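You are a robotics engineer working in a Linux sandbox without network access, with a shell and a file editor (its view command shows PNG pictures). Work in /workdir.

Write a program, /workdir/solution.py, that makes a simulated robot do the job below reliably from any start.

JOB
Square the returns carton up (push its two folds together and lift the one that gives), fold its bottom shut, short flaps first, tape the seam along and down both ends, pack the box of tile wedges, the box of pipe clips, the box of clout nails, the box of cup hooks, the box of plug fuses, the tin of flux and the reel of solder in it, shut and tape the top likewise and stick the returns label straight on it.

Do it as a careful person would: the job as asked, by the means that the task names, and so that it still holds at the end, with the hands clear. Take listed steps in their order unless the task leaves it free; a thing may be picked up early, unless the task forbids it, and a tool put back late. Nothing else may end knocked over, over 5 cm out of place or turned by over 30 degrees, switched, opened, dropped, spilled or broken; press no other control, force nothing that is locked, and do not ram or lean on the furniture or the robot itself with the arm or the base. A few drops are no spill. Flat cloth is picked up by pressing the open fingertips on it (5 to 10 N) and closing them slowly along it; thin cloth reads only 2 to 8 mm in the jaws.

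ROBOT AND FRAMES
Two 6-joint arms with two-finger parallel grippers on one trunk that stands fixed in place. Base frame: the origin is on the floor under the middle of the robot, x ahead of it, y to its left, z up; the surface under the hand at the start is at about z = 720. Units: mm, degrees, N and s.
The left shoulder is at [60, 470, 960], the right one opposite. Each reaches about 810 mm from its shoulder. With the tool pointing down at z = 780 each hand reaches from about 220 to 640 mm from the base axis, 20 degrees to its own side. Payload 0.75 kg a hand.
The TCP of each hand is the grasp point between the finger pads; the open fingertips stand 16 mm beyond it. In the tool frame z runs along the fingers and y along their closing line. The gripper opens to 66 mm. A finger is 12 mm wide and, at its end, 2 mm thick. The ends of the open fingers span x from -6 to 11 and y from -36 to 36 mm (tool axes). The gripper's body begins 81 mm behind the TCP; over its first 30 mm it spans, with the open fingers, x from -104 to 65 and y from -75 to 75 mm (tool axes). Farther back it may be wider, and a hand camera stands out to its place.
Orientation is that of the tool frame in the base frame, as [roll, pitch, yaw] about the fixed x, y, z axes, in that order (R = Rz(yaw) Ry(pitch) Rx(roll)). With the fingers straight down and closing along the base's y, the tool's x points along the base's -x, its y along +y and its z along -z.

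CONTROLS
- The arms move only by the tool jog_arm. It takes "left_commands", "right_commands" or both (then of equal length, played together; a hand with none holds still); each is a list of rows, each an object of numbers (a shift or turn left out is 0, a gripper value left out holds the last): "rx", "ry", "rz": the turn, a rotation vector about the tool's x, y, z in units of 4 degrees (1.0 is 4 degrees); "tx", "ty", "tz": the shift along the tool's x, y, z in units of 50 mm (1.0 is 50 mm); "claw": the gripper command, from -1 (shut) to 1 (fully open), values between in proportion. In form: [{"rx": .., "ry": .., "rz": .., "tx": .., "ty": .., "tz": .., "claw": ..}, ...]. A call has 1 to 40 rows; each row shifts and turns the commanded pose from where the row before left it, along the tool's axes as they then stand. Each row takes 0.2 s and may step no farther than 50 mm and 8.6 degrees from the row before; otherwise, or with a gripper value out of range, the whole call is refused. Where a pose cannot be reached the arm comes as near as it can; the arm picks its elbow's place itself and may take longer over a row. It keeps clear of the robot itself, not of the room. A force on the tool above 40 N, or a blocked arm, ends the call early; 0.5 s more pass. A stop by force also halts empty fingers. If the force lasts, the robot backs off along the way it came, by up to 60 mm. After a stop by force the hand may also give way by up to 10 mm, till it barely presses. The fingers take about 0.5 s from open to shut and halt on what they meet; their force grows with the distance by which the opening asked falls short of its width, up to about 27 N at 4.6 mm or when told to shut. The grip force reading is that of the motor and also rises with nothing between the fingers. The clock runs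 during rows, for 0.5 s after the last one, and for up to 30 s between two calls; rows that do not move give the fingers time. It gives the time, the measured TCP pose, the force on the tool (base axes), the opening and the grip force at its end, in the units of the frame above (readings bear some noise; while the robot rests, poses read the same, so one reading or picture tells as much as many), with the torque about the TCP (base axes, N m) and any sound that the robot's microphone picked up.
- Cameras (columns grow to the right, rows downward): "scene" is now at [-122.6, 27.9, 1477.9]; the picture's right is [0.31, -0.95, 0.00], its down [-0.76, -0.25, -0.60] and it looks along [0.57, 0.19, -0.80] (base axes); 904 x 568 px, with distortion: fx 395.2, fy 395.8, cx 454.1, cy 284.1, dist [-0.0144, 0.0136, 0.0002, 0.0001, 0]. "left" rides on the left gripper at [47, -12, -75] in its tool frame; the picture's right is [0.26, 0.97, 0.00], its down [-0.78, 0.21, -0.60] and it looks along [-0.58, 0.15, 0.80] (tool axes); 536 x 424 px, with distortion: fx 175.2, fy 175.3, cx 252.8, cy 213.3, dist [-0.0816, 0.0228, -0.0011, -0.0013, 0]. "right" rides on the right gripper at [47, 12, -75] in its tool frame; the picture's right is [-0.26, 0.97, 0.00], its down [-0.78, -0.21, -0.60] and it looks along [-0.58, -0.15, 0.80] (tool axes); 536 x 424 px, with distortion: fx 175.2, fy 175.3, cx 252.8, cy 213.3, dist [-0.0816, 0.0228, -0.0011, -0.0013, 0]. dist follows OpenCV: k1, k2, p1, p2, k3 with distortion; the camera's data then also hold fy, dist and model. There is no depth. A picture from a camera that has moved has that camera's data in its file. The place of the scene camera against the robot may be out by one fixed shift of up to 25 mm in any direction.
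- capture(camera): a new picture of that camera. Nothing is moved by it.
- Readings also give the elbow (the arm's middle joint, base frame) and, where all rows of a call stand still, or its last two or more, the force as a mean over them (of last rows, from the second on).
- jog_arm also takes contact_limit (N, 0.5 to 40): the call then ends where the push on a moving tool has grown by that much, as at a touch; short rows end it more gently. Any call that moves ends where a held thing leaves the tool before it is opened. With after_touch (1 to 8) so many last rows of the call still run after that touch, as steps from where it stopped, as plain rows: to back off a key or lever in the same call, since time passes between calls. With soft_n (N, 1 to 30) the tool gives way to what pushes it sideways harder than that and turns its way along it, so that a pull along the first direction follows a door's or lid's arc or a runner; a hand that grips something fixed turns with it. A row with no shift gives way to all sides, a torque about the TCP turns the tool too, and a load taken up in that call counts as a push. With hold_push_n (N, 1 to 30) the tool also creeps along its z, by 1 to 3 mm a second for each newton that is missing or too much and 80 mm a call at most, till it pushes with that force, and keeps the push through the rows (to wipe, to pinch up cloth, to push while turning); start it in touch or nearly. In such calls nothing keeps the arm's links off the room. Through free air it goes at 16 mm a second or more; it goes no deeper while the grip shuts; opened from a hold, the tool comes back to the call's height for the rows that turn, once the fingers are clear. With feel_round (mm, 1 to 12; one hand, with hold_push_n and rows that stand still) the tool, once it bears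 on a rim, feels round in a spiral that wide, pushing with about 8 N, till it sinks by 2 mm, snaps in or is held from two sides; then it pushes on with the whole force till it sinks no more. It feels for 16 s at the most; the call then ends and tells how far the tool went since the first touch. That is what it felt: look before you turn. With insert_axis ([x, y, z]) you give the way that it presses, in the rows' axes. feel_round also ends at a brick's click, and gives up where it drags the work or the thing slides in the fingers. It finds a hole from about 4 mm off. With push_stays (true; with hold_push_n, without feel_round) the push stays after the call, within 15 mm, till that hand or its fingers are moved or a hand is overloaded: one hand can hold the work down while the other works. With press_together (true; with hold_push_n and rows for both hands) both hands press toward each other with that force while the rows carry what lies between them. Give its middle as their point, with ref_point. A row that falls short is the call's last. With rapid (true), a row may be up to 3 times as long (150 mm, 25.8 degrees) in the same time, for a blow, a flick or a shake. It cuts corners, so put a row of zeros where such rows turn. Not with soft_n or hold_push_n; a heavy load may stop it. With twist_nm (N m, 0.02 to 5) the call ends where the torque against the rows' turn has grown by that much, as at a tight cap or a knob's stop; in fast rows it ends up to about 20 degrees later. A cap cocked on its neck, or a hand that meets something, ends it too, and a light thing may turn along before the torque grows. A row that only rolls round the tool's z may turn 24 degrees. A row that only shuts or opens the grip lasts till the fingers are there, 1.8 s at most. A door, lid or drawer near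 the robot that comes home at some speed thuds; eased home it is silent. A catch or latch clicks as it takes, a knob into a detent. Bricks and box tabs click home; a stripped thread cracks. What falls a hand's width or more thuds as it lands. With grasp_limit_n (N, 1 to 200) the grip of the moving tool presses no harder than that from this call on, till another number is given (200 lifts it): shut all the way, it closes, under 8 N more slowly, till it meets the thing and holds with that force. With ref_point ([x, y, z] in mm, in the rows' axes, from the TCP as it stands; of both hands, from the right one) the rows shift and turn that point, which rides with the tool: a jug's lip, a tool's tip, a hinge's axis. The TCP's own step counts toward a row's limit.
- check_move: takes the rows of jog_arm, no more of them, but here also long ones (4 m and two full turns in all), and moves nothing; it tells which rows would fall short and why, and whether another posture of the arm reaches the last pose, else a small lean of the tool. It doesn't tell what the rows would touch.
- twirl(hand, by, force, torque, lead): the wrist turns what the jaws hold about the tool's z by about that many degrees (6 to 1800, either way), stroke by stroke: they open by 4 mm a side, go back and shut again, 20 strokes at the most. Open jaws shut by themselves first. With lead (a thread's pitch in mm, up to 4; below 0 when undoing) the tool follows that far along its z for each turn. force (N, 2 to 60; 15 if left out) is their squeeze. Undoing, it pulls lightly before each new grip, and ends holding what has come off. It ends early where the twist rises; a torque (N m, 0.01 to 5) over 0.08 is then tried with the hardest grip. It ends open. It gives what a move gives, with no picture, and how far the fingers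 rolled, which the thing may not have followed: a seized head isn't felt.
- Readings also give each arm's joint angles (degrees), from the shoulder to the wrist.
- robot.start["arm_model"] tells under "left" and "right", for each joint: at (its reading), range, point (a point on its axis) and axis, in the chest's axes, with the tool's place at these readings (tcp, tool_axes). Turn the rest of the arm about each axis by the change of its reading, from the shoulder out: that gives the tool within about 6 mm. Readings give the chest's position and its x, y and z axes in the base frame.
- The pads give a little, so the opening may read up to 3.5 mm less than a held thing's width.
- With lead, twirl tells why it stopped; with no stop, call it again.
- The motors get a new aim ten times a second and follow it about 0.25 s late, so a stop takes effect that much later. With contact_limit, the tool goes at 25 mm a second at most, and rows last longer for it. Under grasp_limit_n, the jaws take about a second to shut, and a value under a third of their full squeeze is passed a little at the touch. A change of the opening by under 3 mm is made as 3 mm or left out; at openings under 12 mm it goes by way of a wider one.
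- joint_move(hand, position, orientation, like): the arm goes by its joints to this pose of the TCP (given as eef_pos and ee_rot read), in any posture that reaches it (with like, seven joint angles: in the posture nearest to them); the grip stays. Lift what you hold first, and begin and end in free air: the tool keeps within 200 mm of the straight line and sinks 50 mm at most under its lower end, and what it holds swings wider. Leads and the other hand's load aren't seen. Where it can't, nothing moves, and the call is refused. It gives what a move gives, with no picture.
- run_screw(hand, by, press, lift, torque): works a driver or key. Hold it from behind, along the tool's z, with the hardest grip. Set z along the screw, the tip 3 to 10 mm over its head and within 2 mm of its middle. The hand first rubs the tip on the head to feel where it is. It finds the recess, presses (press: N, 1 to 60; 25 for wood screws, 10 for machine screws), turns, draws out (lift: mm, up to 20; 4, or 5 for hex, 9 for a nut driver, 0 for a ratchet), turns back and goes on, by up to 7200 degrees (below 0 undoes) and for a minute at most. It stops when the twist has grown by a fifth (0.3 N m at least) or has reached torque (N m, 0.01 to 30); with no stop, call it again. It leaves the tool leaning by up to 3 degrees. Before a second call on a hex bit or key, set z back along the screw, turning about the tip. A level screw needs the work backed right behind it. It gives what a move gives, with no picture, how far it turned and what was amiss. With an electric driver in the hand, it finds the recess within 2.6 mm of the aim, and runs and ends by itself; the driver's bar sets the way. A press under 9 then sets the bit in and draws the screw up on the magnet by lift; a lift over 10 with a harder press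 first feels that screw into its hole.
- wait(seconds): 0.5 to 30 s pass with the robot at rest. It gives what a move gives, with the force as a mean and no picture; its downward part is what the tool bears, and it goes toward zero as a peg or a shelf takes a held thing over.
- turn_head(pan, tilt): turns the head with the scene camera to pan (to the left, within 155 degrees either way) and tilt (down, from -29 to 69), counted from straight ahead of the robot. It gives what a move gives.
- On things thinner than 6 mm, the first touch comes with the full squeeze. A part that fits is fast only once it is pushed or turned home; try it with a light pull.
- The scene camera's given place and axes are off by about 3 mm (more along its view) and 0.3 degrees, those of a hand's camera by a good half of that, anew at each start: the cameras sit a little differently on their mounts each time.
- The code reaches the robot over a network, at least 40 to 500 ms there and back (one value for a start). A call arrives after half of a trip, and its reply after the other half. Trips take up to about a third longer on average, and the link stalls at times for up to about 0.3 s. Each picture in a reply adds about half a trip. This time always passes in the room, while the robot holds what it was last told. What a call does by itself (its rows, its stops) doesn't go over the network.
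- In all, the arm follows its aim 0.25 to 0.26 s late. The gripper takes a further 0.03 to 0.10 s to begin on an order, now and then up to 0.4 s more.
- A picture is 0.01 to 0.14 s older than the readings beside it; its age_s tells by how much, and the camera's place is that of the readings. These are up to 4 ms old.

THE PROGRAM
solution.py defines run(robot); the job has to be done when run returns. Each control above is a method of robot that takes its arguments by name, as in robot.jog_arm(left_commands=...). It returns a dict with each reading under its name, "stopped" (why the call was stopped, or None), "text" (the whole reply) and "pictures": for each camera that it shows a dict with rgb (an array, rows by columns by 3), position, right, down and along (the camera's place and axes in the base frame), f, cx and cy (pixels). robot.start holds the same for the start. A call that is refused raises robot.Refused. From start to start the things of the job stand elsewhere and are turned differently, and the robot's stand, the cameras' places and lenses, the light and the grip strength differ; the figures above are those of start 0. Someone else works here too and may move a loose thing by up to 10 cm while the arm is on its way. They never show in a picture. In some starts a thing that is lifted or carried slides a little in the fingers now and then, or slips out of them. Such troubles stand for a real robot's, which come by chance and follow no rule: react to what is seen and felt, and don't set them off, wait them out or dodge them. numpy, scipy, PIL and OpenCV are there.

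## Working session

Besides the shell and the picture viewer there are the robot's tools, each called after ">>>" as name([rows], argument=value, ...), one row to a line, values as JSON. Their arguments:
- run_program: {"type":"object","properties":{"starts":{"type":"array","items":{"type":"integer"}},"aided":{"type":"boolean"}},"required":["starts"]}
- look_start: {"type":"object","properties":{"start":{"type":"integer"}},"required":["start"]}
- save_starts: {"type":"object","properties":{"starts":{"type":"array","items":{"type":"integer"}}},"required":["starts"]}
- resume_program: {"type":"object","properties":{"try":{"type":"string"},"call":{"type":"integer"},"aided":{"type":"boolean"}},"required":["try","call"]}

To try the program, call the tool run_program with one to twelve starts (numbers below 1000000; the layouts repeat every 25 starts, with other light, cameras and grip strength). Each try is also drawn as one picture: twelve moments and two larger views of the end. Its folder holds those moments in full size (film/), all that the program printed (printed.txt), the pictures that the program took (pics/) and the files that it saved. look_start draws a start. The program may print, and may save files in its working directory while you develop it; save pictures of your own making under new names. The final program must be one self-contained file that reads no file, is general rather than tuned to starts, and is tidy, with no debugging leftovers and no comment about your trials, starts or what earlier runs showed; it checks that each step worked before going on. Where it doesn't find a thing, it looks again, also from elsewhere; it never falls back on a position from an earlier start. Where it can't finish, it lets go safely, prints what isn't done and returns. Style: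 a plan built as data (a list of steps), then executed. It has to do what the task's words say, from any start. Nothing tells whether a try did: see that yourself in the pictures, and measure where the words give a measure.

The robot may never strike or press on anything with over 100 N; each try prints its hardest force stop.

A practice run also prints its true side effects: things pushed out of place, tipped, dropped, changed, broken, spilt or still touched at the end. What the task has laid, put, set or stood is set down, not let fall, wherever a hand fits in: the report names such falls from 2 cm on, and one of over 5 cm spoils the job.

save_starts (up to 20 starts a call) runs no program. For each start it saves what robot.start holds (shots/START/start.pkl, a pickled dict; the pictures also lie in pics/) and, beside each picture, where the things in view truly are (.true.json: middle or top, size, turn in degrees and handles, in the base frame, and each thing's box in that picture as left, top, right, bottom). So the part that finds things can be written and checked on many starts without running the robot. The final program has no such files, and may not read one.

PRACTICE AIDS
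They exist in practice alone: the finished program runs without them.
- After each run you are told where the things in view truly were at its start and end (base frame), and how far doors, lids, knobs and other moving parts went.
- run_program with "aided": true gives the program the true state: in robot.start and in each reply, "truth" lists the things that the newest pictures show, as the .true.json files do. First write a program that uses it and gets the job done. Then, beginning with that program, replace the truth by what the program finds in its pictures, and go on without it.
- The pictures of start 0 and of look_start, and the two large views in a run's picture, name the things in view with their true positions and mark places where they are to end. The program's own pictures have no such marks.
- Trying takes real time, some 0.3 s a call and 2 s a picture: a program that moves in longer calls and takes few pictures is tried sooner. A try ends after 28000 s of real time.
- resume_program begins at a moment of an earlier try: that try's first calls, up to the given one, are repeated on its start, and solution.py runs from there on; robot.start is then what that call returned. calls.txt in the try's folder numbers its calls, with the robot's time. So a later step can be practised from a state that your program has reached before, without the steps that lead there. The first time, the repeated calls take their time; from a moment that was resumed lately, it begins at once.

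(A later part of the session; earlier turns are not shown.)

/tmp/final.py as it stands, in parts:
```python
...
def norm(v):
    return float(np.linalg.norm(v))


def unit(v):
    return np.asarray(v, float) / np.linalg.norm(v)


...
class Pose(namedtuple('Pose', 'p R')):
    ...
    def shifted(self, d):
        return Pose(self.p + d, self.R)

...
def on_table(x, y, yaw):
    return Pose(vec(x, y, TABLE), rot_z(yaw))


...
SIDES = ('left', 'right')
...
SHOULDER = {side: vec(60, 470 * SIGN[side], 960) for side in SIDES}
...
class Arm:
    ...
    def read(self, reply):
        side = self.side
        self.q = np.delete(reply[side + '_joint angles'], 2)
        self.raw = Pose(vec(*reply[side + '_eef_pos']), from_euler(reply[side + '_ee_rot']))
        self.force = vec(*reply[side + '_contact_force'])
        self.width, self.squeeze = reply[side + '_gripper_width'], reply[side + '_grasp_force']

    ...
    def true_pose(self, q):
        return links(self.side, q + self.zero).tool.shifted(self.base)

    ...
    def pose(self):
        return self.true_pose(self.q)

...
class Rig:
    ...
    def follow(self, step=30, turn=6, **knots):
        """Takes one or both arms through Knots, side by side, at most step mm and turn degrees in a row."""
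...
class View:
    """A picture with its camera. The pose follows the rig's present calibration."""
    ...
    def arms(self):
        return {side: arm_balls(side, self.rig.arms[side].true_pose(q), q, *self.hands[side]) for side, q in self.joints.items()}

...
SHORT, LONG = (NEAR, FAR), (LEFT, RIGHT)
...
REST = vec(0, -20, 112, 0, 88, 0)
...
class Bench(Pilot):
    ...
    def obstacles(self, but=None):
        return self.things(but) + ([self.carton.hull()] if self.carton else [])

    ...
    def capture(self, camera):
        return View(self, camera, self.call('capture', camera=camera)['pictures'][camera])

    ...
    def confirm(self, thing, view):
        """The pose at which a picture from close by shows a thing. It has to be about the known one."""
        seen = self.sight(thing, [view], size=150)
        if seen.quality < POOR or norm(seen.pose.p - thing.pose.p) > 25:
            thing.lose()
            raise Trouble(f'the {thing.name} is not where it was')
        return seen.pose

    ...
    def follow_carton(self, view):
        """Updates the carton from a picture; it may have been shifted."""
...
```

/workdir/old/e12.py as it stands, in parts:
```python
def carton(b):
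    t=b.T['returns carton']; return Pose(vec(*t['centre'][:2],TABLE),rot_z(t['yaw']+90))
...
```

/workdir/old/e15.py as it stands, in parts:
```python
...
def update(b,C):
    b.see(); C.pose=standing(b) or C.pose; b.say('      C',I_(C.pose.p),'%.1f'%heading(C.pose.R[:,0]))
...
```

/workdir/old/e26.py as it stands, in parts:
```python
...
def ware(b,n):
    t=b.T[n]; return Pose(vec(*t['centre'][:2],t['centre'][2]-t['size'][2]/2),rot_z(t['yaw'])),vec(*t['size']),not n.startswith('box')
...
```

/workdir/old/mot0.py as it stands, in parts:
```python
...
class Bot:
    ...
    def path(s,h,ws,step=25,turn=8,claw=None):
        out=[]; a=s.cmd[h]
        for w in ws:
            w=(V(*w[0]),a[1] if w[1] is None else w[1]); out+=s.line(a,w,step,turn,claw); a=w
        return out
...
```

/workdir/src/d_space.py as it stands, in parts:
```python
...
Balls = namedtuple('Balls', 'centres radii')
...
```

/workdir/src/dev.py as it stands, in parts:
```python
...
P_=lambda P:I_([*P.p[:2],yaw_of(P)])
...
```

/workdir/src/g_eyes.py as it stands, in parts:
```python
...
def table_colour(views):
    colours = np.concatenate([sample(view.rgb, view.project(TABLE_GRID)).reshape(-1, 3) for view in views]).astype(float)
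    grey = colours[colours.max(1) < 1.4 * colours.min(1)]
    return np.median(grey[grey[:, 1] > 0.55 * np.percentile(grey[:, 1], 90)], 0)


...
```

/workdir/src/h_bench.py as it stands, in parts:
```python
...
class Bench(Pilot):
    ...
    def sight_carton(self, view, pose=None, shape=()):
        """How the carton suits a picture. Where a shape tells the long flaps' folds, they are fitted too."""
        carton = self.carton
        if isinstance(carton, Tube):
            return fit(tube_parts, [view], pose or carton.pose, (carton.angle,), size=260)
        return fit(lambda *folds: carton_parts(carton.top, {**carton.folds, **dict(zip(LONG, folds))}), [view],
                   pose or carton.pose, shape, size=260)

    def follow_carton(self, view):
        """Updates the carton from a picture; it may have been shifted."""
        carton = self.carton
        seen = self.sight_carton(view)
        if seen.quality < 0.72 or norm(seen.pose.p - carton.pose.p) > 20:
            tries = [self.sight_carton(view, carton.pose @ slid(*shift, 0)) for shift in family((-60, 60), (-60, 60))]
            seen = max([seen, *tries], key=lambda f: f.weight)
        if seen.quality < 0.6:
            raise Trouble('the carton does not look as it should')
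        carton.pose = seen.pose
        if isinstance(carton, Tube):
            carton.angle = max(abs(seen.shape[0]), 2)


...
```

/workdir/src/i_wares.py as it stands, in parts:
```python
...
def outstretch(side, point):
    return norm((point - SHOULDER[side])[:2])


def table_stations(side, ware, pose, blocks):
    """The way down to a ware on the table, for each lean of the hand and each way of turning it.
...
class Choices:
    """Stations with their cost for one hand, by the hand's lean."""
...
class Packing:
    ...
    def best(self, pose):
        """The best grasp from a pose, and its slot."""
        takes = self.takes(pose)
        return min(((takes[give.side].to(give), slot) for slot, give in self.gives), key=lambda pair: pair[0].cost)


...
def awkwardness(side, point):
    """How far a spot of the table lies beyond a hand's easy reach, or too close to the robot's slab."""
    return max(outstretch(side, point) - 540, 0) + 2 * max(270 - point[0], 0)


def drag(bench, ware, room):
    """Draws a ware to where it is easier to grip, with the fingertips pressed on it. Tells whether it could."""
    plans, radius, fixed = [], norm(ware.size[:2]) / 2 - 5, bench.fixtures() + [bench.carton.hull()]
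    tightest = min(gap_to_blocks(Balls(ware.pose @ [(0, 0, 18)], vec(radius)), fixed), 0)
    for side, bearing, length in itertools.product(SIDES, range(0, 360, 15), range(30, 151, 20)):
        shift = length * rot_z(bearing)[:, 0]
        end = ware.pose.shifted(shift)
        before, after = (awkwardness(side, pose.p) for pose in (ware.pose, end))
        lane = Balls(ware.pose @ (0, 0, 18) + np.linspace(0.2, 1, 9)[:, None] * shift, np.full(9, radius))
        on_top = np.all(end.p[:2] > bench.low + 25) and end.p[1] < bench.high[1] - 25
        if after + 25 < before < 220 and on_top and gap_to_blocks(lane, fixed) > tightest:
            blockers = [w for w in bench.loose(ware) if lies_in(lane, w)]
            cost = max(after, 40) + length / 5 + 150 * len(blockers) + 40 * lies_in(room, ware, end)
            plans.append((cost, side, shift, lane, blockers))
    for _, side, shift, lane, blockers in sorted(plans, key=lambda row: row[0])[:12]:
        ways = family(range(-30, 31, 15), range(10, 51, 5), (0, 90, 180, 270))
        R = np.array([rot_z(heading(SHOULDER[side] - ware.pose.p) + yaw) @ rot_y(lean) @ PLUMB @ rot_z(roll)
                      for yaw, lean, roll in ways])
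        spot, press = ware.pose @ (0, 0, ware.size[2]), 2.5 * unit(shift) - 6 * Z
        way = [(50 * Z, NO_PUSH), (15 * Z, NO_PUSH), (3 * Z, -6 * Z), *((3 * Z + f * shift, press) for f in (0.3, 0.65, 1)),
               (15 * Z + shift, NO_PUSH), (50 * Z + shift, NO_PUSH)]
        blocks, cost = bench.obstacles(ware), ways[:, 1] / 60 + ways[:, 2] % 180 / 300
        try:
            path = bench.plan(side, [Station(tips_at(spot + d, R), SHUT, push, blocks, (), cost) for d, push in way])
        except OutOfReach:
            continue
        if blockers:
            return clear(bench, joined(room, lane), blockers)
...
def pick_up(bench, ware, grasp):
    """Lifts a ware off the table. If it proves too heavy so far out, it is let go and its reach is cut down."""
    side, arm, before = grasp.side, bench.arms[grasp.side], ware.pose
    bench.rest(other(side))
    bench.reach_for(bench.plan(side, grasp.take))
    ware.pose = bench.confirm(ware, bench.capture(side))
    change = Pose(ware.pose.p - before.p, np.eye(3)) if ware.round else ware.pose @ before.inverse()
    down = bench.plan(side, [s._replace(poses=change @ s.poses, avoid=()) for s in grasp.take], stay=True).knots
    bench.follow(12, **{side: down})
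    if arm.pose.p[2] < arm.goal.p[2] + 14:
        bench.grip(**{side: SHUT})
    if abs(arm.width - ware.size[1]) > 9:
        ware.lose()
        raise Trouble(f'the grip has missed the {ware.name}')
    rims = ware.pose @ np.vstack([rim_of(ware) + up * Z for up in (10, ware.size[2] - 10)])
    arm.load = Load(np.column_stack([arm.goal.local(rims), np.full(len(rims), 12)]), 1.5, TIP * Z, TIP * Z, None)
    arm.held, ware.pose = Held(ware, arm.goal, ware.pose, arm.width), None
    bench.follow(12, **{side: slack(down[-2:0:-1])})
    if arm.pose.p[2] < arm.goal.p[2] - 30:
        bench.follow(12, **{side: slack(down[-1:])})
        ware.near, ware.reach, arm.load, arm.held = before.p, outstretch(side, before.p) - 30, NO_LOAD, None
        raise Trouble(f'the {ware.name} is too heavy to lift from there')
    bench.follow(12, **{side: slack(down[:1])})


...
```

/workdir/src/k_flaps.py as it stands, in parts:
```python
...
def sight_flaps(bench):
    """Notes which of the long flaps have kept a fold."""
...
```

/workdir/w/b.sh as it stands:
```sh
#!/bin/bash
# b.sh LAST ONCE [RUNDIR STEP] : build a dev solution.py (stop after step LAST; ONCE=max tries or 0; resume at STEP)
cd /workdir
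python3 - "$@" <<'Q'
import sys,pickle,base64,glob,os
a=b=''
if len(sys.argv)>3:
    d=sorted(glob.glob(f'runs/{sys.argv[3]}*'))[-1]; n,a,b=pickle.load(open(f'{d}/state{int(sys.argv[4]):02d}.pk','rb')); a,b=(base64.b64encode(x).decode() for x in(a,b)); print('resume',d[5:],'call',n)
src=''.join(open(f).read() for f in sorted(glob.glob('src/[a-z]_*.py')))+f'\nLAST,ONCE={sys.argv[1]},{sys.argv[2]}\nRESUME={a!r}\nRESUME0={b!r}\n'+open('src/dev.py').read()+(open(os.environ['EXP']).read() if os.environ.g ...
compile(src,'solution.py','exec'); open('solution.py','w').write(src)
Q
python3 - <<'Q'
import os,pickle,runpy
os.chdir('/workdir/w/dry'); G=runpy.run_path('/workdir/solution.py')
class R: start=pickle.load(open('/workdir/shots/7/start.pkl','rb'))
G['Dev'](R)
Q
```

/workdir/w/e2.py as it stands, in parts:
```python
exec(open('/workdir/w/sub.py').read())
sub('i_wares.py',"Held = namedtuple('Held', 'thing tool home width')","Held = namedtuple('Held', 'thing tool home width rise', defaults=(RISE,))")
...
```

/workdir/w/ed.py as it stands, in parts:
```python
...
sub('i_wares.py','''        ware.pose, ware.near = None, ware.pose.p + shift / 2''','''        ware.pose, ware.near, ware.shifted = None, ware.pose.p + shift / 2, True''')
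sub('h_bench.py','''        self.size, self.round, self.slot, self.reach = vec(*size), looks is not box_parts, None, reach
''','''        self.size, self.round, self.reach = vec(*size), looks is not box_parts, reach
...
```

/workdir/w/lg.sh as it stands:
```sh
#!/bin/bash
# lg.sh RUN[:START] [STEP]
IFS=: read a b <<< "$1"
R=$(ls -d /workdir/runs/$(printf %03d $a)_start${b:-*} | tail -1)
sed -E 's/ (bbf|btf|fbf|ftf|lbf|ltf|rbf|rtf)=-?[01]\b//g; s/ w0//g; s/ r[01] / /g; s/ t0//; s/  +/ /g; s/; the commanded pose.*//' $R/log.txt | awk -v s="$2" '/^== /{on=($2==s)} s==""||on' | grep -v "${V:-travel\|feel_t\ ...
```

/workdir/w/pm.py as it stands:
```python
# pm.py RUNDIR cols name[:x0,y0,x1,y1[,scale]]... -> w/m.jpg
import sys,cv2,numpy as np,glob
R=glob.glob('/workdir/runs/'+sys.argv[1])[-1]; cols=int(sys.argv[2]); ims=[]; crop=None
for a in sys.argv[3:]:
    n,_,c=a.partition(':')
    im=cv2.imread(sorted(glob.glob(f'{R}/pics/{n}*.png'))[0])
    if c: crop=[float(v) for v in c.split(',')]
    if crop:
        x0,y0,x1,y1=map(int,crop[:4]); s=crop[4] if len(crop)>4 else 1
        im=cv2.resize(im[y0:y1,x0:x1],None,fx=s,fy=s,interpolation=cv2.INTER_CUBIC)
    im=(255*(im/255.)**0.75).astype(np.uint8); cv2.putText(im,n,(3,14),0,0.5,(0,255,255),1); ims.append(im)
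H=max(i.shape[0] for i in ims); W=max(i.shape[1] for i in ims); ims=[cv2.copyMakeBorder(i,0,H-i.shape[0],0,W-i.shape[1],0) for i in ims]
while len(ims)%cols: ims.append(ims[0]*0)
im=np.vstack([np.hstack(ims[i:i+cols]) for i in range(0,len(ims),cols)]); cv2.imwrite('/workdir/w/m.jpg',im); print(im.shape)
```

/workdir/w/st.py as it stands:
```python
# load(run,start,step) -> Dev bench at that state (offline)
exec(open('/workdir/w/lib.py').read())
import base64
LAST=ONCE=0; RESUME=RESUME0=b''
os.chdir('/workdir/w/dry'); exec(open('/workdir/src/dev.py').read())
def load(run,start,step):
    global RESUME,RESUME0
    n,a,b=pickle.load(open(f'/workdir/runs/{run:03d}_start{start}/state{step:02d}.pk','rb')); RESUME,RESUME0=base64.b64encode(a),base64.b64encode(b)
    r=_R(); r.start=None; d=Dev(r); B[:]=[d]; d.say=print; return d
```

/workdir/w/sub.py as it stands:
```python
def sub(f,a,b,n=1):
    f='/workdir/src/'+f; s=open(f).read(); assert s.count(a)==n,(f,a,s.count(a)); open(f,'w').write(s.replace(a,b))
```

```bash
cd /workdir; ls runs/114_start269/pics | grep png | tail -16 | tr '\n' ' '; python3 w/pm.py 114_start269 3 394_s:300,180,640,440,1.25 415_s 422_s; cp w/m.jpg w/m1.jpg; python3 w/pm.py 114_start266 2 077_s:200,130,620,400,1.5 091_s 097_s 110_s; sed -n 1,112p src/k_flaps.py
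```

```text
364_scene.png 367_left.png 377_scene.png 378_scene.png 384_scene.png 392_scene.png 393_scene.png 394_scene.png 415_scene.png 416_scene.png 417_scene.png 418_scene.png 419_scene.png 420_scene.png 421_scene.png 422_scene.png (325, 1275, 3)
(810, 1260, 3)


# ---------------------------------------------------------------- folding flaps

# A crease springs back by two fifths, so a short flap is tucked far in to stay out of the long flaps' way.
TUCKED, HELD, SPRUNG = 140, 105, 53


def flap_stations(carton, flap, way, blocks, along=0, later=()):
    """Shut fingers on a flap, for each fold, reach from the crease, gap and force of a way. They end clear of later blocks.

    Fingers that push an upright flap overhang it and bear on its edge. That presses the light carton down."""
    hinge = carton.hinge(flap)
    leans, tilts, rolls = family(range(-20, 61, 10), range(-60, 61, 10), range(0, 360, 90)).T
    R = hinge.R @ np.array([rot_x(tilt) @ rot_y(lean) @ DOWN @ rot_z(roll) for lean, tilt, roll in zip(leans, tilts, rolls)])
    stations, centring = [], 50 * (flap in LONG) * np.sin(np.radians(tilts))[:, None] * hinge.R[:, 1]
    for fold, reach, gap, force in way:
        axes, board = carton.flap(flap, fold), [carton.flap_block(flap, fold)]
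        avoid = [*carton.blocks(but=[flap]), *blocks, *(board if gap > 20 else ()), *(later if fold == way[-1][0] else ())]
        aside = way[-1][0] == 0 or flap in LONG and fold == 90
        steepest = 10 * (fold > 20) if flap == RIGHT else -10
        barred = leans > steepest if force and fold < 40 else (leans < (40 if flap == LEFT else 30)) & aside
        stations.append(Station(tips_at(axes @ (4 + gap, along, reach) + centring, R), SHUT, -force * axes.R[:, 0], avoid, board,
                                np.where(barred, np.inf, np.abs(tilts) / 100 + np.minimum(rolls, 1) * (way[-1][0] == TUCKED))))
    return stations


def folding(flap, last):
    """The way of fingers that fold a flap. Where the flap comes to lie on something, they end pressing the carton down."""
    reaches, forces = {90: ((55, 55), (3, 8, 9, 18)), HELD: ((60, 30), (2, 4.5, 7, 15)), TUCKED: ((64, 45), (2, 4.5, 5, 5.5))}[last]
    folds = [*range(0, 90, 15), *(np.linspace(90, last, 4) if flap in SHORT else (82, 90))]
    way = [(fold, np.interp(fold, (55, 100), reaches), 12 * (fold == 0), np.interp(fold, (0, 15, 82, last), forces)) for fold in folds]
    return [(0, reaches[0], gap, 0) for gap in (55, 35)] + way


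def check_folded(bench, side, flap, fold):
    """Feels whether a hand has got its flap as far as it should."""
    out, _, up = bench.carton.hinge(flap).local(bench.arms[side].pose @ (TIP * Z))
    if not -16 < math.degrees(math.atan2(4 - out, up)) % 360 - fold < (12 if flap in LONG else 25):
        raise Trouble('a flap does not go down')


def check_unmoved(bench, view):
    """Fingers that went their way have folded the flaps, unless the carton has gone with them."""
    before = bench.carton.pose
    bench.follow_carton(view)
    if norm(bench.carton.pose.p - before.p) > 30:
        raise Trouble('the carton has slid away from the fingers')


def fold_short_flaps(bench, last, along=0, later=()):
    """Tucks the near flap in and folds the far one, and holds them till their creases have set. Returns the hands' paths.

    Hands that sink between the long flaps sway a little, to slip off an edge that they may have met."""
    carton = bench.carton
    paths = with_room(bench, lambda blocks: bench.plan_both(
        flap_stations(carton, NEAR, folding(NEAR, TUCKED), blocks),
        flap_stations(carton, FAR, folding(FAR, last), blocks, along, later), turn=15))
    bench.reach_for(*paths)
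    bench.tread(paths, 1, -2, 6)
    bench.follow(6, **{path.side: [moved(path.side, path.knots[-3:-2], sway * carton.pose.R[:, 1])[0] for sway in (11, -11, 0)]
                       for path in paths[:1 + (last == TUCKED)]})
    bench.tread(paths, -2, None, 6)
    check_folded(bench, 'left', NEAR, TUCKED)
    check_folded(bench, 'right', FAR, last)
    bench.call('wait', seconds=26)
    return paths


def sweep(carton, flap):
    return [carton.flap_block(flap, fold) for fold in range(15, 91, 15)]


def fold_long_flap(bench, side, flap, places, later=()):
    """Folds a long flap at the first of some places along it where the hand has room. Returns the hand's path."""
    for along in places:
        with suppress(OutOfReach):
            path = bench.plan(side, flap_stations(bench.carton, flap, folding(flap, 90), bench.things(), along, later), turn=15)
            break
    else:
        raise OutOfReach(f'the {side} hand cannot get at its long flap')
    bench.reach_for(path)
    bench.tread([path], 1, None, 6)
    check_folded(bench, side, flap, 90)
    return path


def fold_long_flaps(bench, places, way_out):
    """The left hand folds its flap and holds the carton by it. The right one then takes a way out and folds the other."""
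    carton = bench.carton
    carton.folds.update(dict.fromkeys(SHORT, 90))
    left = fold_long_flap(bench, 'left', LEFT, places, sweep(carton, RIGHT))
    carton.folds[LEFT] = 90
    check_unmoved(bench, bench.capture('scene'))
    carton.folds[LEFT] = SPRUNG
    bench.follow(10, right=way_out)
    right = fold_long_flap(bench, 'right', RIGHT, (0, 25))
    carton.folds[RIGHT] = SPRUNG
    bench.call('wait', seconds=25)
    for path in (right, left):
        bench.retreat(path)
        bench.rest(path.side)
    check_unmoved(bench, bench.look())


def sight_flaps(bench):
    """Notes which of the long flaps have kept a fold."""
    carton, view = bench.carton, bench.look()
    fits = [bench.sight_carton(view, shape=shape) for shape in family((0, SPRUNG), (0, SPRUNG))]
    seen = max(fits, key=lambda f: (max(f.shape) < 75, f.weight))
    carton.pose = seen.pose
    carton.folds.update({flap: SPRUNG * (fold > 35) for flap, fold in zip(LONG, seen.shape)})
```

View /workdir/w/m1.jpg

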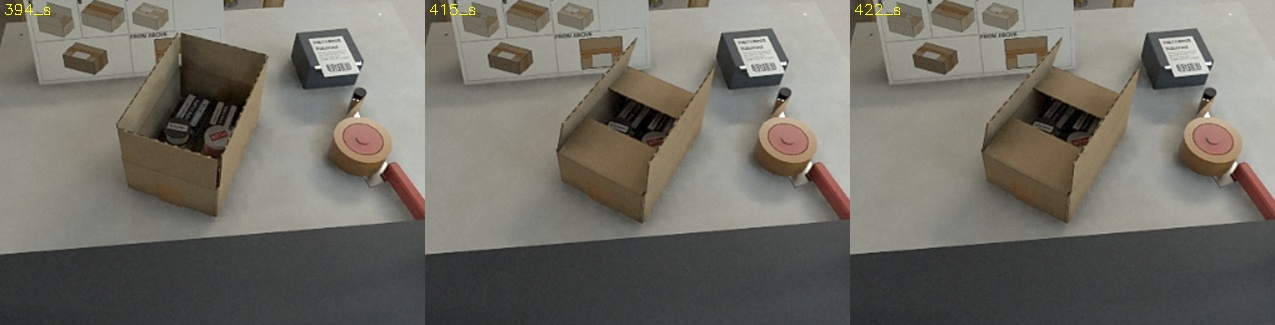

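View /workdir/w/m.jpg

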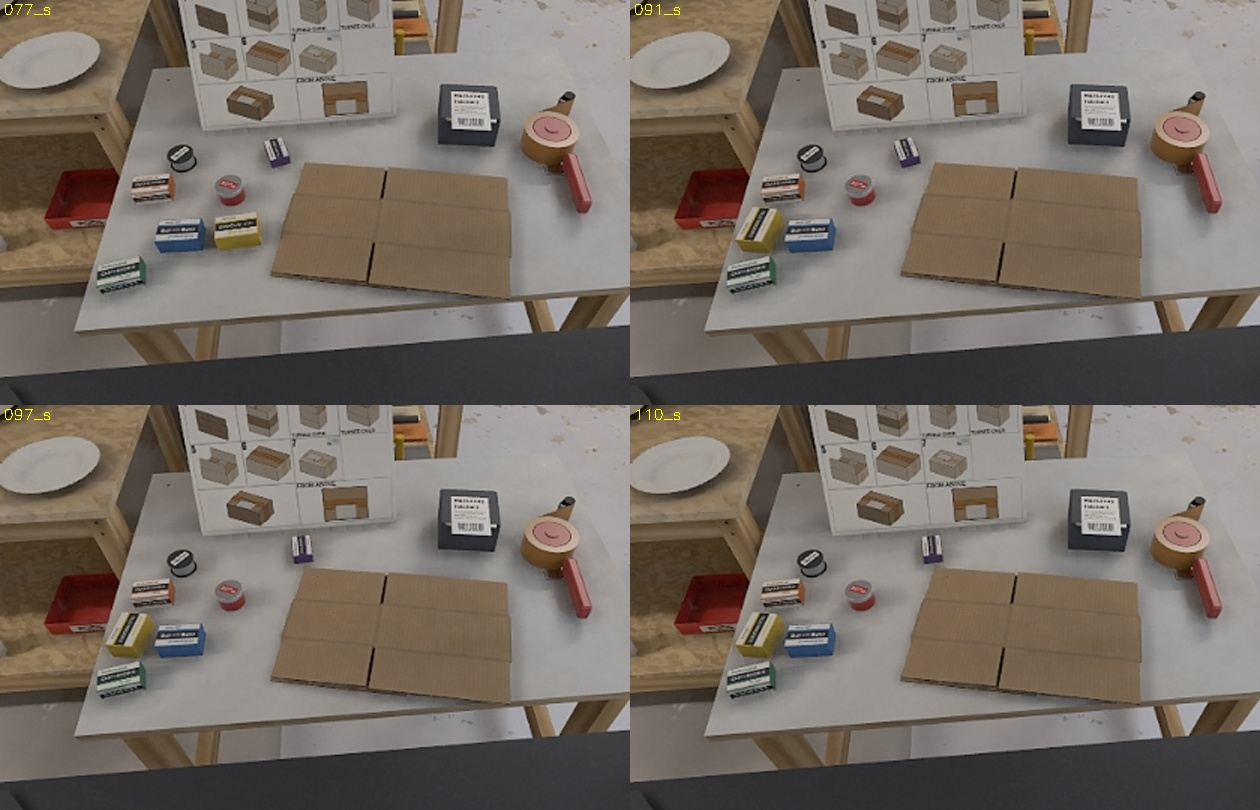

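```bash
cd /workdir; sed -n 1,62p src/c_sight.py; cat src/e_carton.py; sed -n 226,270p src/k_flaps.py
```

```text
# ---------------------------------------------------------------- pictures

class View:
    """A picture with its camera. The pose follows the rig's present calibration."""

    def __init__(self, rig, camera, picture):
        self.rig, self.camera, self.rgb = rig, camera, np.asarray(picture['rgb'])
        self.matrix = np.array([[picture['f'], 0, picture['cx']], [0, picture.get('fy', picture['f']), picture['cy']],
                                [0, 0, 1]])
        self.dist = np.array(picture.get('dist', np.zeros(5)), float)
        self.joints = {side: arm.q for side, arm in rig.arms.items()}
        self.hands = {side: (arm.width, arm.load) for side, arm in rig.arms.items()}
        self.screens = ()
        self.given = Pose(vec(*picture['position']), frame(picture['along'], x=picture['right']))
        if camera in SIDES:
            self.given = rig.arms[camera].raw.inverse() @ self.given
        self.place()

    def place(self):
        if self.camera in SIDES:
            arm = self.rig.arms[self.camera]
            self.pose = arm.true_pose(self.joints[self.camera]) @ self.given @ nudge(arm.mount)
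        else:
            self.pose = (self.given @ nudge(self.rig.head_mount)).shifted(self.rig.head_shift)
        return self.pose

    @property
    def white(self):
        return self.rig.whites[self.camera]

    @property
    def arms(self):
        return {side: arm_balls(side, self.rig.arms[side].true_pose(q), q, *self.hands[side]) for side, q in self.joints.items()}

    @cached_property
    def free(self):
        return unhidden(self)

    def behind(self, *blocks):
        """The same picture without what some blocks hide."""
        view = copy.copy(self)
        view.free, view.screens = self.free, blocks
        return view

    def project(self, points):
        """Pixels of points; far outside the picture for those that the lens does not take in."""
        local = self.pose.local(points)
        depth = np.maximum(local[..., 2], 1e-3)
        x, y = local[..., 0] / depth, local[..., 1] / depth
        k1, k2, p1, p2, k3 = self.dist
        r = np.minimum(x * x + y * y, 30)
        g = 1 + r * (k1 + r * (k2 + r * k3))
        u = self.matrix[0, 0] * (x * g + 2 * p1 * x * y + p2 * (r + 2 * x * x)) + self.matrix[0, 2]
        v = self.matrix[1, 1] * (y * g + p1 * (r + 2 * y * y) + 2 * p2 * x * y) + self.matrix[1, 2]
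        return np.where((r < 6)[..., None], np.stack([u, v], -1), -999.0)

    def rays(self, pixels):
        flat = np.asarray(pixels, float).reshape(-1, 1, 2)
        n = cv2.undistortPointsIter(flat, self.matrix, self.dist, None, None, (3, 30, 1e-6)).reshape(-1, 2)
        d = np.column_stack([n, np.ones(len(n))]) @ self.pose.R.T


# ---------------------------------------------------------------- the carton

HALF_LENGTH, HALF_WIDTH, BOARD, FLAP = 122.0, 87.0, 4.0, 86.0
BOTTOM_UP, UPRIGHT = 189.0, 105.0
NEAR, FAR, LEFT, RIGHT = 0, 180, -90, 90
SHORT, LONG = (NEAR, FAR), (LEFT, RIGHT)
HALF_TUBE = 137.0


class Tube:
    """The carton lying open-ended on a long wall. Its pose lies under that wall's middle, with x away from the robot.

    The short walls rise by an angle from the right: 0 is flat and 90 square."""

    def __init__(self, pose, angle):
        self.pose, self.angle = pose, angle

    def hull(self):
        c, s = cos_sin(self.angle)
        return block(self.pose, (-HALF_TUBE, -122 - 170 * max(c, 0), 0), (HALF_TUBE, 122 - 170 * min(c, 0), 10 + 168 * s))


class Carton:
    """The standing carton. Its pose lies on the table under its middle, with x along the seam and toward the robot.

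    An upper flap is named by the heading of its wall in those axes. Its fold is 0 upright and 90 shut."""

    def __init__(self, pose, top):
        self.pose, self.top = pose, top
        self.folds = dict.fromkeys(SHORT + LONG, 0.0)

    def hinge(self, flap):
        """Axes in the middle of a flap's crease: x outward, z up."""
        out, height = (HALF_LENGTH, self.top - 6) if flap in SHORT else (HALF_WIDTH, self.top - 2)
        return self.pose @ Pose(rot_z(flap) @ vec(out, 0, height), rot_z(flap))

    def flap(self, flap, fold):
        """Axes of a folded flap: x out of its outer face, z from the crease to its edge."""
        return self.hinge(flap) @ turned(rot_y(-fold))

    def flap_block(self, flap, fold=None):
        half = HALF_WIDTH - 4 if flap in SHORT else HALF_LENGTH - 1
        return block(self.flap(flap, self.folds[flap] if fold is None else fold), (-2, -half, 0), (2, half, FLAP))

    def walls(self):
        return [block(self.hinge(flap), (-2, -half, -self.top), (2, half, 0))
                for flaps, half in ((SHORT, HALF_WIDTH), (LONG, HALF_LENGTH)) for flap in flaps]

    def blocks(self, but=()):
        return self.walls() + [self.flap_block(flap) for flap in self.folds if flap not in but]

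    def body(self, above=0):
        return block(self.pose, (-HALF_LENGTH - 2, -HALF_WIDTH - 2, 0), (HALF_LENGTH + 2, HALF_WIDTH + 2, self.top + above))

    def hull(self):
        return self.body(max(FLAP * max(cos_sin(fold)[0], 0) for fold in self.folds.values()))
        stations.append(Station(pose @ tips_at((x, 0, z), R), 40, -force * pose.R[:, 0], avoid + bench.things(), there.blocks(),
                                np.abs(tilts) / 30))
    side = min(SIDES, key=lambda side: bench.rate(side, stations).min())
    path = bench.plan(side, stations)
    bench.reach_for(path)
    bench.tread([path], 1, None, 8)
    bench.carton.pose = goal
    bench.follow_carton(bench.look())


def slide(bench, site):
    """Slides the carton between both hands. Bottom up and empty, a firm squeeze would skew it; full, it slips lengthwise."""
    carton = bench.carton
    height, force = (75, 14) if carton.top == UPRIGHT else (120, 4)
    make_room(bench, joined(*(ground(Carton(carton.pose.toward(site, f), UPRIGHT).body(), 5) for f in (0.5, 1))))
    along = carton.pose.local(site.p)[0]
    if along < -20 and carton.top == UPRIGHT and not any(carton.folds.values()):
        with suppress(OutOfReach):
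            draw(bench, carton.pose @ slid(along, 0, 0))
    start, end = carton.pose.shifted(height * Z), site.shifted(height * Z)
    paths = with_room(bench, lambda blocks: squeezing_paths(bench, blocks, height, start, [start.toward(end, 0.5), end], force))
    bench.reach_for(*paths)
    bench.tread(paths, 1, None, 8, 4)
    carton.pose = site


def off_site(bench, number, leeway):
    site, pose = work_sites(bench)[number], bench.carton.pose
    return norm(site.p - pose.p) > leeway or site.angle_to(pose) > leeway / 3


def keep_site(bench, number, *things):
    """Looks at the table, and slides the carton to one of its sites unless it stands there."""
    bench.review(*things)
    if off_site(bench, number, 27):
        slide(bench, work_sites(bench)[number])
        bench.review(*things)


def check_site(bench, number):
    bench.review()
    if off_site(bench, number, 45):
        raise Trouble('the carton does not stand where it should')
```

```bash
cd /workdir; cat >> w/lib.py <<'EOF'
import json
def picview(rig,run,name):
    f=sorted(glob.glob(f'/workdir/runs/{run}/pics/{name}*.png'))[0]; d=json.load(open(f[:-4]+'.json')); d['rgb']=cv2.imread(f)[:,:,::-1].copy()
    v=View(rig,f[:-4].split('_')[-1],d); v.n=int(os.path.basename(f).split('_')[0]); return v
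EOF
cat > w/t94.py <<'EOF'
exec(open('/workdir/w/st.py').read())
b=load(113,219,16)
for a in b.arms.values(): a.aim=REST.copy(); a.q=REST.copy()
b.head_shift=np.zeros(3); b.head_mount=np.zeros(6)
v=picview(b,'114_start269','077_s'); b.whites['scene']=table_colour([v]); print(b.whites['scene'])
v=picview(b,'114_start269','394_s'); b.follow_carton(v)
b.carton.folds.update(dict.fromkeys(SHORT,90))
v=picview(b,'114_start269','415_s'); b.look=lambda:v
sight_flaps(b); print(b.carton.folds)
try: b.follow_carton(v)
except Trouble as e: print(e)
sight_flaps(b); print(b.carton.folds)
EOF
python3 w/t94.py
```

```text
Traceback (most recent call last):
  File "/workdir/w/t94.py", line 5, in <module>
    v=picview(b,'114_start269','077_s'); b.whites['scene']=table_colour([v]); print(b.whites['scene'])
  File "<string>", line 26, in picview
IndexError: list index out of range
```

```bash
cd /workdir; sed -i "s/077_s/00[1-9]_s/" w/t94.py; python3 w/t94.py
```

```text
[134. 132. 120.]
   carton 415,-58,152 -> 420,-60,152  q0.75
   carton 420,-60,152 -> 407,-86,144 11,-1 q0.80
   carton 420,-60,152 -> 407,-85,144 12,54 q0.72
   carton 420,-60,152 -> 407,-83,144 56,-2 q0.85
   carton 420,-60,152 -> 406,-84,144 46,64 q0.78
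{0: 90, 180: 90, -90: np.int64(0), 90: np.int64(0)}
   carton 407,-86,144 -> 406,-89,145  q0.62
   carton 407,-86,144 -> 404,-93,148  q0.64
   carton 407,-86,144 -> 405,-88,146  q0.64
   carton 407,-86,144 -> 404,-89,147  q0.62
   carton 407,-86,144 -> 405,-88,145  q0.61
   carton 405,-88,145 -> 407,-85,144 12,0 q0.80
   carton 405,-88,145 -> 406,-84,144 11,53 q0.71
   carton 405,-88,145 -> 407,-85,144 63,0 q0.85
   carton 405,-88,145 -> 406,-84,144 57,60 q0.76
{0: 90, 180: 90, -90: np.int64(0), 90: np.int64(0)}
```

```bash
cd /workdir; grep -n "def clear_table" -A32 src/j_tube.py; cat > w/t95.py <<'EOF'
exec(open('/workdir/w/st.py').read())
b=load(113,216,1)
for a in b.arms.values(): a.aim=REST.copy(); a.q=REST.copy()
print(b.low,b.high,b.leaflet[0].pose@(-100,0,-165),[(w.name,P_(w.pose)) for w in b.wares])
w=b.wares[4]; w.pose=on_table(688,77,4); b.wares[0].pose=on_table(485,382,169)
radius=norm(w.size[:2])/2-5
for side in SIDES:
    print(side,outstretch(side,w.pose.p),awkwardness(side,w.pose.p))
    for nm,bl in (('all',b.obstacles(w)),('no leaflet',[x for x in b.obstacles(w) if x is not b.leaflet[0]]),('none',[])):
        c=Choices(b,side,table_stations(side,w,w.pose,bl)); print('  grip',nm,c.best.round(1))
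op=b.plan
def plan(*a,**k):
    try: r=op(*a,**k); print('ok',r.cost,r.room); return r
    except OutOfReach as e: print(e); raise
b.plan=plan; b.rest=b.reach_for=b.review=lambda *a:None; b.follow=lambda *a,**k:None
print(drag(b,w,Balls(np.zeros((0,3)),np.zeros(0))))
EOF
python3 w/t95.py; V=zzz w/lg.sh 113:216 1 | head -40
```

```text
230:def clear_table(bench):
231-    """Moves the wares away that lie where the carton is to be worked on, or that no hand could take from beside it."""
232-    bench.review()
233-    bottom, packing, _ = work_sites(bench)
234-    bodies = [ground(Carton(bottom.toward(packing, f), UPRIGHT).body(), 25) for f in (0, 0.5, 1)]
235-    gun = [ground(box, 45) for box in bench.gun.blocks()]
236-    bench.reserved = joined(*bodies, *gun)
237-    blocks = bench.fixtures() + [block(packing, (-134, -99, 0), (134, 99, UPRIGHT + FLAP))]
238-
239-    def can_take(ware, blocks):
240-        return any(bench.rate(side, table_stations(side, ware, ware.pose, blocks)).min() < 3 for side in SIDES)
241-
242-    shut_in = [ware for ware in bench.loose() if not can_take(ware, blocks) and can_take(ware, bench.fixtures())]
243-    make_room(bench, joined(opening_place(bench)[1], *bodies), shut_in)
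244-
245-
246-def check_cleared(bench):
247-    bench.review()
248-    if any(lies_in(ground(Carton(site, UPRIGHT).body(), 5), ware) for site in work_sites(bench)[:2] for ware in bench.loose()):
249-        raise Trouble('a ware still lies where the carton is to stand')
250-
251-
252-def lay_out(bench):
253-    """Draws the flat carton, with both hands pressed on it, to where it can be opened."""
254-    bench.review()
255-    pose, room = opening_place(bench)
256-    now = bench.carton.pose
257-    if pose is now:
258-        return
259-    make_room(bench, room)
260-    now = bench.carton.pose
261-    leans = family(range(-20, 31, 10), range(-30, 31, 10), (0, 90, 180, 270))
262-    R = np.array([rot_y(-pitch) @ rot_x(tilt) @ DOWN @ rot_z(roll) for pitch, tilt, roll in leans])
[ 294.29 -506.18] [743.94 417.86] [748.94 212.05 720.  ] [('box of tile wedges', '467,188,95'), ('box of pipe clips', '467,290,89'), ('box of clout nails', '584,362,94'), ('box of cup hooks', '390,379,101'), ('box of plug fuses', '672,129,15'), ('tin of flux', '567,212,66'), ('reel of solder', '666,320,141')]
left 740.8326396697165 200.8326396697165
  grip all [inf inf inf inf inf inf inf inf inf inf inf inf]
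  grip no leaflet [inf inf inf inf inf inf inf inf inf inf inf inf]
  grip none [inf inf inf inf inf inf inf inf inf inf inf inf]
right 832.8223099797459 292.8223099797459
  grip all [inf inf inf inf inf inf inf inf inf inf inf inf]
  grip no leaflet [inf inf inf inf inf inf inf inf inf inf inf inf]
  grip none [inf inf inf inf inf inf inf inf inf inf inf inf]
the left hand cannot reach [687.  79. 773.]
the left hand cannot reach [687.  79. 773.]
the left hand cannot reach [687.  79. 773.]
the left hand cannot reach [687.  79. 773.]
the left hand cannot reach [687.  79. 773.]
the left hand cannot reach [687.  79. 773.]
the left hand cannot reach [687.  79. 773.]
the left hand cannot reach [687.  79. 773.]
the left hand cannot reach [687.  79. 773.]
the left hand cannot reach [687.  79. 773.]
the left hand cannot reach [687.  79. 773.]
the left hand cannot reach [687.  79. 773.]
False
== 1 clear the working room n=61 t=174 cpu=47
 [62s] C 484,-13,722 y-103
 carton 489,-13,-12 -> 488,-13,-12 0 q0.93
63 travel L 467,190,840 e 0,2,-2 F -4,2,0 w66
 [64l]
 hand sees box of tile wedges q0.64 467,188,95 -> 466,190,95 err 1,1,0
65 pick_up L 464,192,751 e -1,3,-1 F -1,1,1 w66
66 grip L 464,192,750 e -1,3,-2 F -2,1,5 w48
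67 pick_up L 464,193,794 e -2,3,-3 F 0,0,-3 w48
68 pick_up L 467,191,842 e 1,1,0 F 2,-1,-3 w48
69 travel L 484,387,842 e 0,2,0 F 5,0,-2 w48
70 convey L 485,388,753 e 0,2,1 F 0,0,1 w48
71 grip L 484,388,752 e 0,2,0 F -2,0,2 w58
72 convey L 482,387,840 e -2,1,-2 F 1,0,-3 w58
73 travel L 315,465,1052 e 1,-1,-2 F 1,0,0 w58
 [74s] C 484,-13,722 y-103
 carton 488,-13,-12 -> 488,-13,-12 0 q0.93
75 travel L 662,134,803 e -2,1,-2 F -7,3,1 w58
76 grip L 664,134,803 e -1,1,-2 F -2,2,1
77 drag L 623,280,802 e -2,2,-3 F 4,-1,-3
78 travel L 314,466,1054 e 1,1,0 F 3,0,1
 [79s] C 484,-13,722 y-103
 carton 488,-13,-12 -> 488,-13,-12 0 q0.93
80 travel L 522,337,806 e -1,-2,-1 F -4,1,1
81 grip L 523,336,805 e 0,-3,-2 F -3,0,1 w66
 [82l]
83 travel L 313,466,1055 e 0,0,1 F 3,-1,2 w66
 find box of plug fuses 1 632,271,8 q0.63 m1.40 p0.81 err 2,1,-1
 [84s] C 484,-13,722 y-103
 carton 488,-13,-12 -> 488,-14,-12 0 q0.93
```

```bash
cd /workdir; sed -i 's/ways = family(range(-30, 31, 15), range(10, 51, 5), (0, 90, 180, 270))/ways = family(range(-30, 31, 15), range(10, 71, 5), (0, 90, 180, 270))/; s/if after + 25 < before < 220 and on_top/if after + 25 < before < 250 and on_top/' src/i_wares.py; cat >> w/t95.py <<'EOF'
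for x,y in ((700,70),(705,55),(715,60),(720,120),(735,150),(735,300)):
    w.pose=on_table(x,y,4); print('--',x,y,round(outstretch('left',w.pose.p)))
    def plan(*a,**k):
        r=op(*a,**k); P=b.left.true_pose(r.knots[2].q); print('ok',round(r.cost,1),round(r.room),r.knots[2].q.round(),P.R[:,2].round(2),r.knots[-1].q.round()); return r
    b.plan=plan; print(drag(b,w,Balls(np.zeros((0,3)),np.zeros(0))))
EOF
python3 w/t95.py | tail -22; grep -n "UPPER\b.*=\|HAND\b.*=" src/a_geom.py
```

```text
the left hand cannot reach [687.  79. 761.]
the left hand cannot reach [687.  79. 761.]
the left hand cannot reach [687.  79. 761.]
the left hand cannot reach [687.  79. 761.]
the left hand cannot reach [687.  79. 761.]
the left hand cannot reach [687.  79. 761.]
the left hand cannot reach [687.  79. 761.]
the left hand cannot reach [687.  79. 761.]
False
-- 700 70 755
False
-- 705 55 767
False
-- 715 60 773
False
-- 720 120 747
False
-- 735 150 747
False
-- 735 300 696
ok 1.8 5 [16. 64. 48. -4. 32.  1.] [ 0.56 -0.14 -0.82] [ 30.  46.  76. -23.  26.  31.]
True
165:UPPER, UPPER_BEND, FORE, HAND = math.hypot(300, 60), math.degrees(math.atan2(60, 300)), 300.0, 199.7
```

```bash
cd /workdir; cat > w/e3.py <<'EOF'
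exec(open('/workdir/w/sub.py').read())
sub('i_wares.py','range(10, 71, 5)','range(10, 66, 5)')
sub('i_wares.py','''        spot, press = ware.pose @ (0, 0, ware.size[2]), 2.5 * unit(shift) - 6 * Z
''','''        nearer = np.clip(outstretch(side, ware.pose.p) - 715, 0, 17) * unit((SHOULDER[side] - ware.pose.p) * (X + Y))
        spot, press = ware.pose @ (0, 0, ware.size[2]) + nearer, 2.5 * unit(shift) - 6 * Z
''')
sub('h_bench.py','''            seen = max([seen, *tries], key=lambda f: f.weight)
''','''            seen = max([seen, *tries], key=lambda f: f.weight)
        if seen.quality < 0.72 and isinstance(carton, Carton):
            folds = [carton.folds[flap] for flap in LONG]
            bent = self.sight_carton(view, seen.pose, folds)
            seen = bent if np.abs(np.subtract(bent.shape, folds)).max() < 30 else seen
''')
sub('h_bench.py','''"""Updates the carton from a picture; it may have been shifted."""''','''"""Updates the carton from a picture. It may have been shifted, and its long flaps may stand a little askew."""''')
EOF
python3 w/e3.py; python3 w/t95.py | tail -14; python3 w/t94.py | tail -8
```

```text
True
-- 700 70 755
False
-- 705 55 767
False
-- 715 60 773
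False
-- 720 120 747
False
-- 735 150 747
False
-- 735 300 696
ok 1.8 5 [16. 64. 48. -4. 32.  1.] [ 0.56 -0.14 -0.82] [ 30.  46.  76. -23.  26.  31.]
True
   carton 407,-86,144 -> 404,-89,147  q0.62
   carton 407,-86,144 -> 405,-88,145  q0.61
   carton 407,-86,144 -> 407,-85,144 12,0 q0.80
   carton 407,-85,144 -> 406,-85,144 11,0 q0.80
   carton 407,-85,144 -> 405,-85,144 11,53 q0.71
   carton 407,-85,144 -> 406,-84,143 60,-1 q0.85
   carton 407,-85,144 -> 406,-84,144 55,61 q0.77
{0: 90, 180: 90, -90: np.int64(0), 90: np.int64(0)}
```

```bash
cd /workdir; cat > w/e4.py <<'EOF'
exec(open('/workdir/w/sub.py').read())
sub('i_wares.py','''    bench.follow(12, **{side: down})
    if arm.pose''','''    bench.follow(12, **{side: down[:2]})
    bench.confirm(ware, bench.capture(side))
    bench.follow(12, **{side: down[2:]})
    if arm.pose''')
sub('i_wares.py','''"""Lifts a ware off the table. If it proves too heavy so far out, it is let go and its reach is cut down."""''',
'''"""Lifts a ware off the table, keeping an eye on it on the way down.

    If it proves too heavy so far out, it is let go and its reach is cut down."""''')
EOF
python3 w/e4.py; w/b.sh 20 0
```

```text
(no output)
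```

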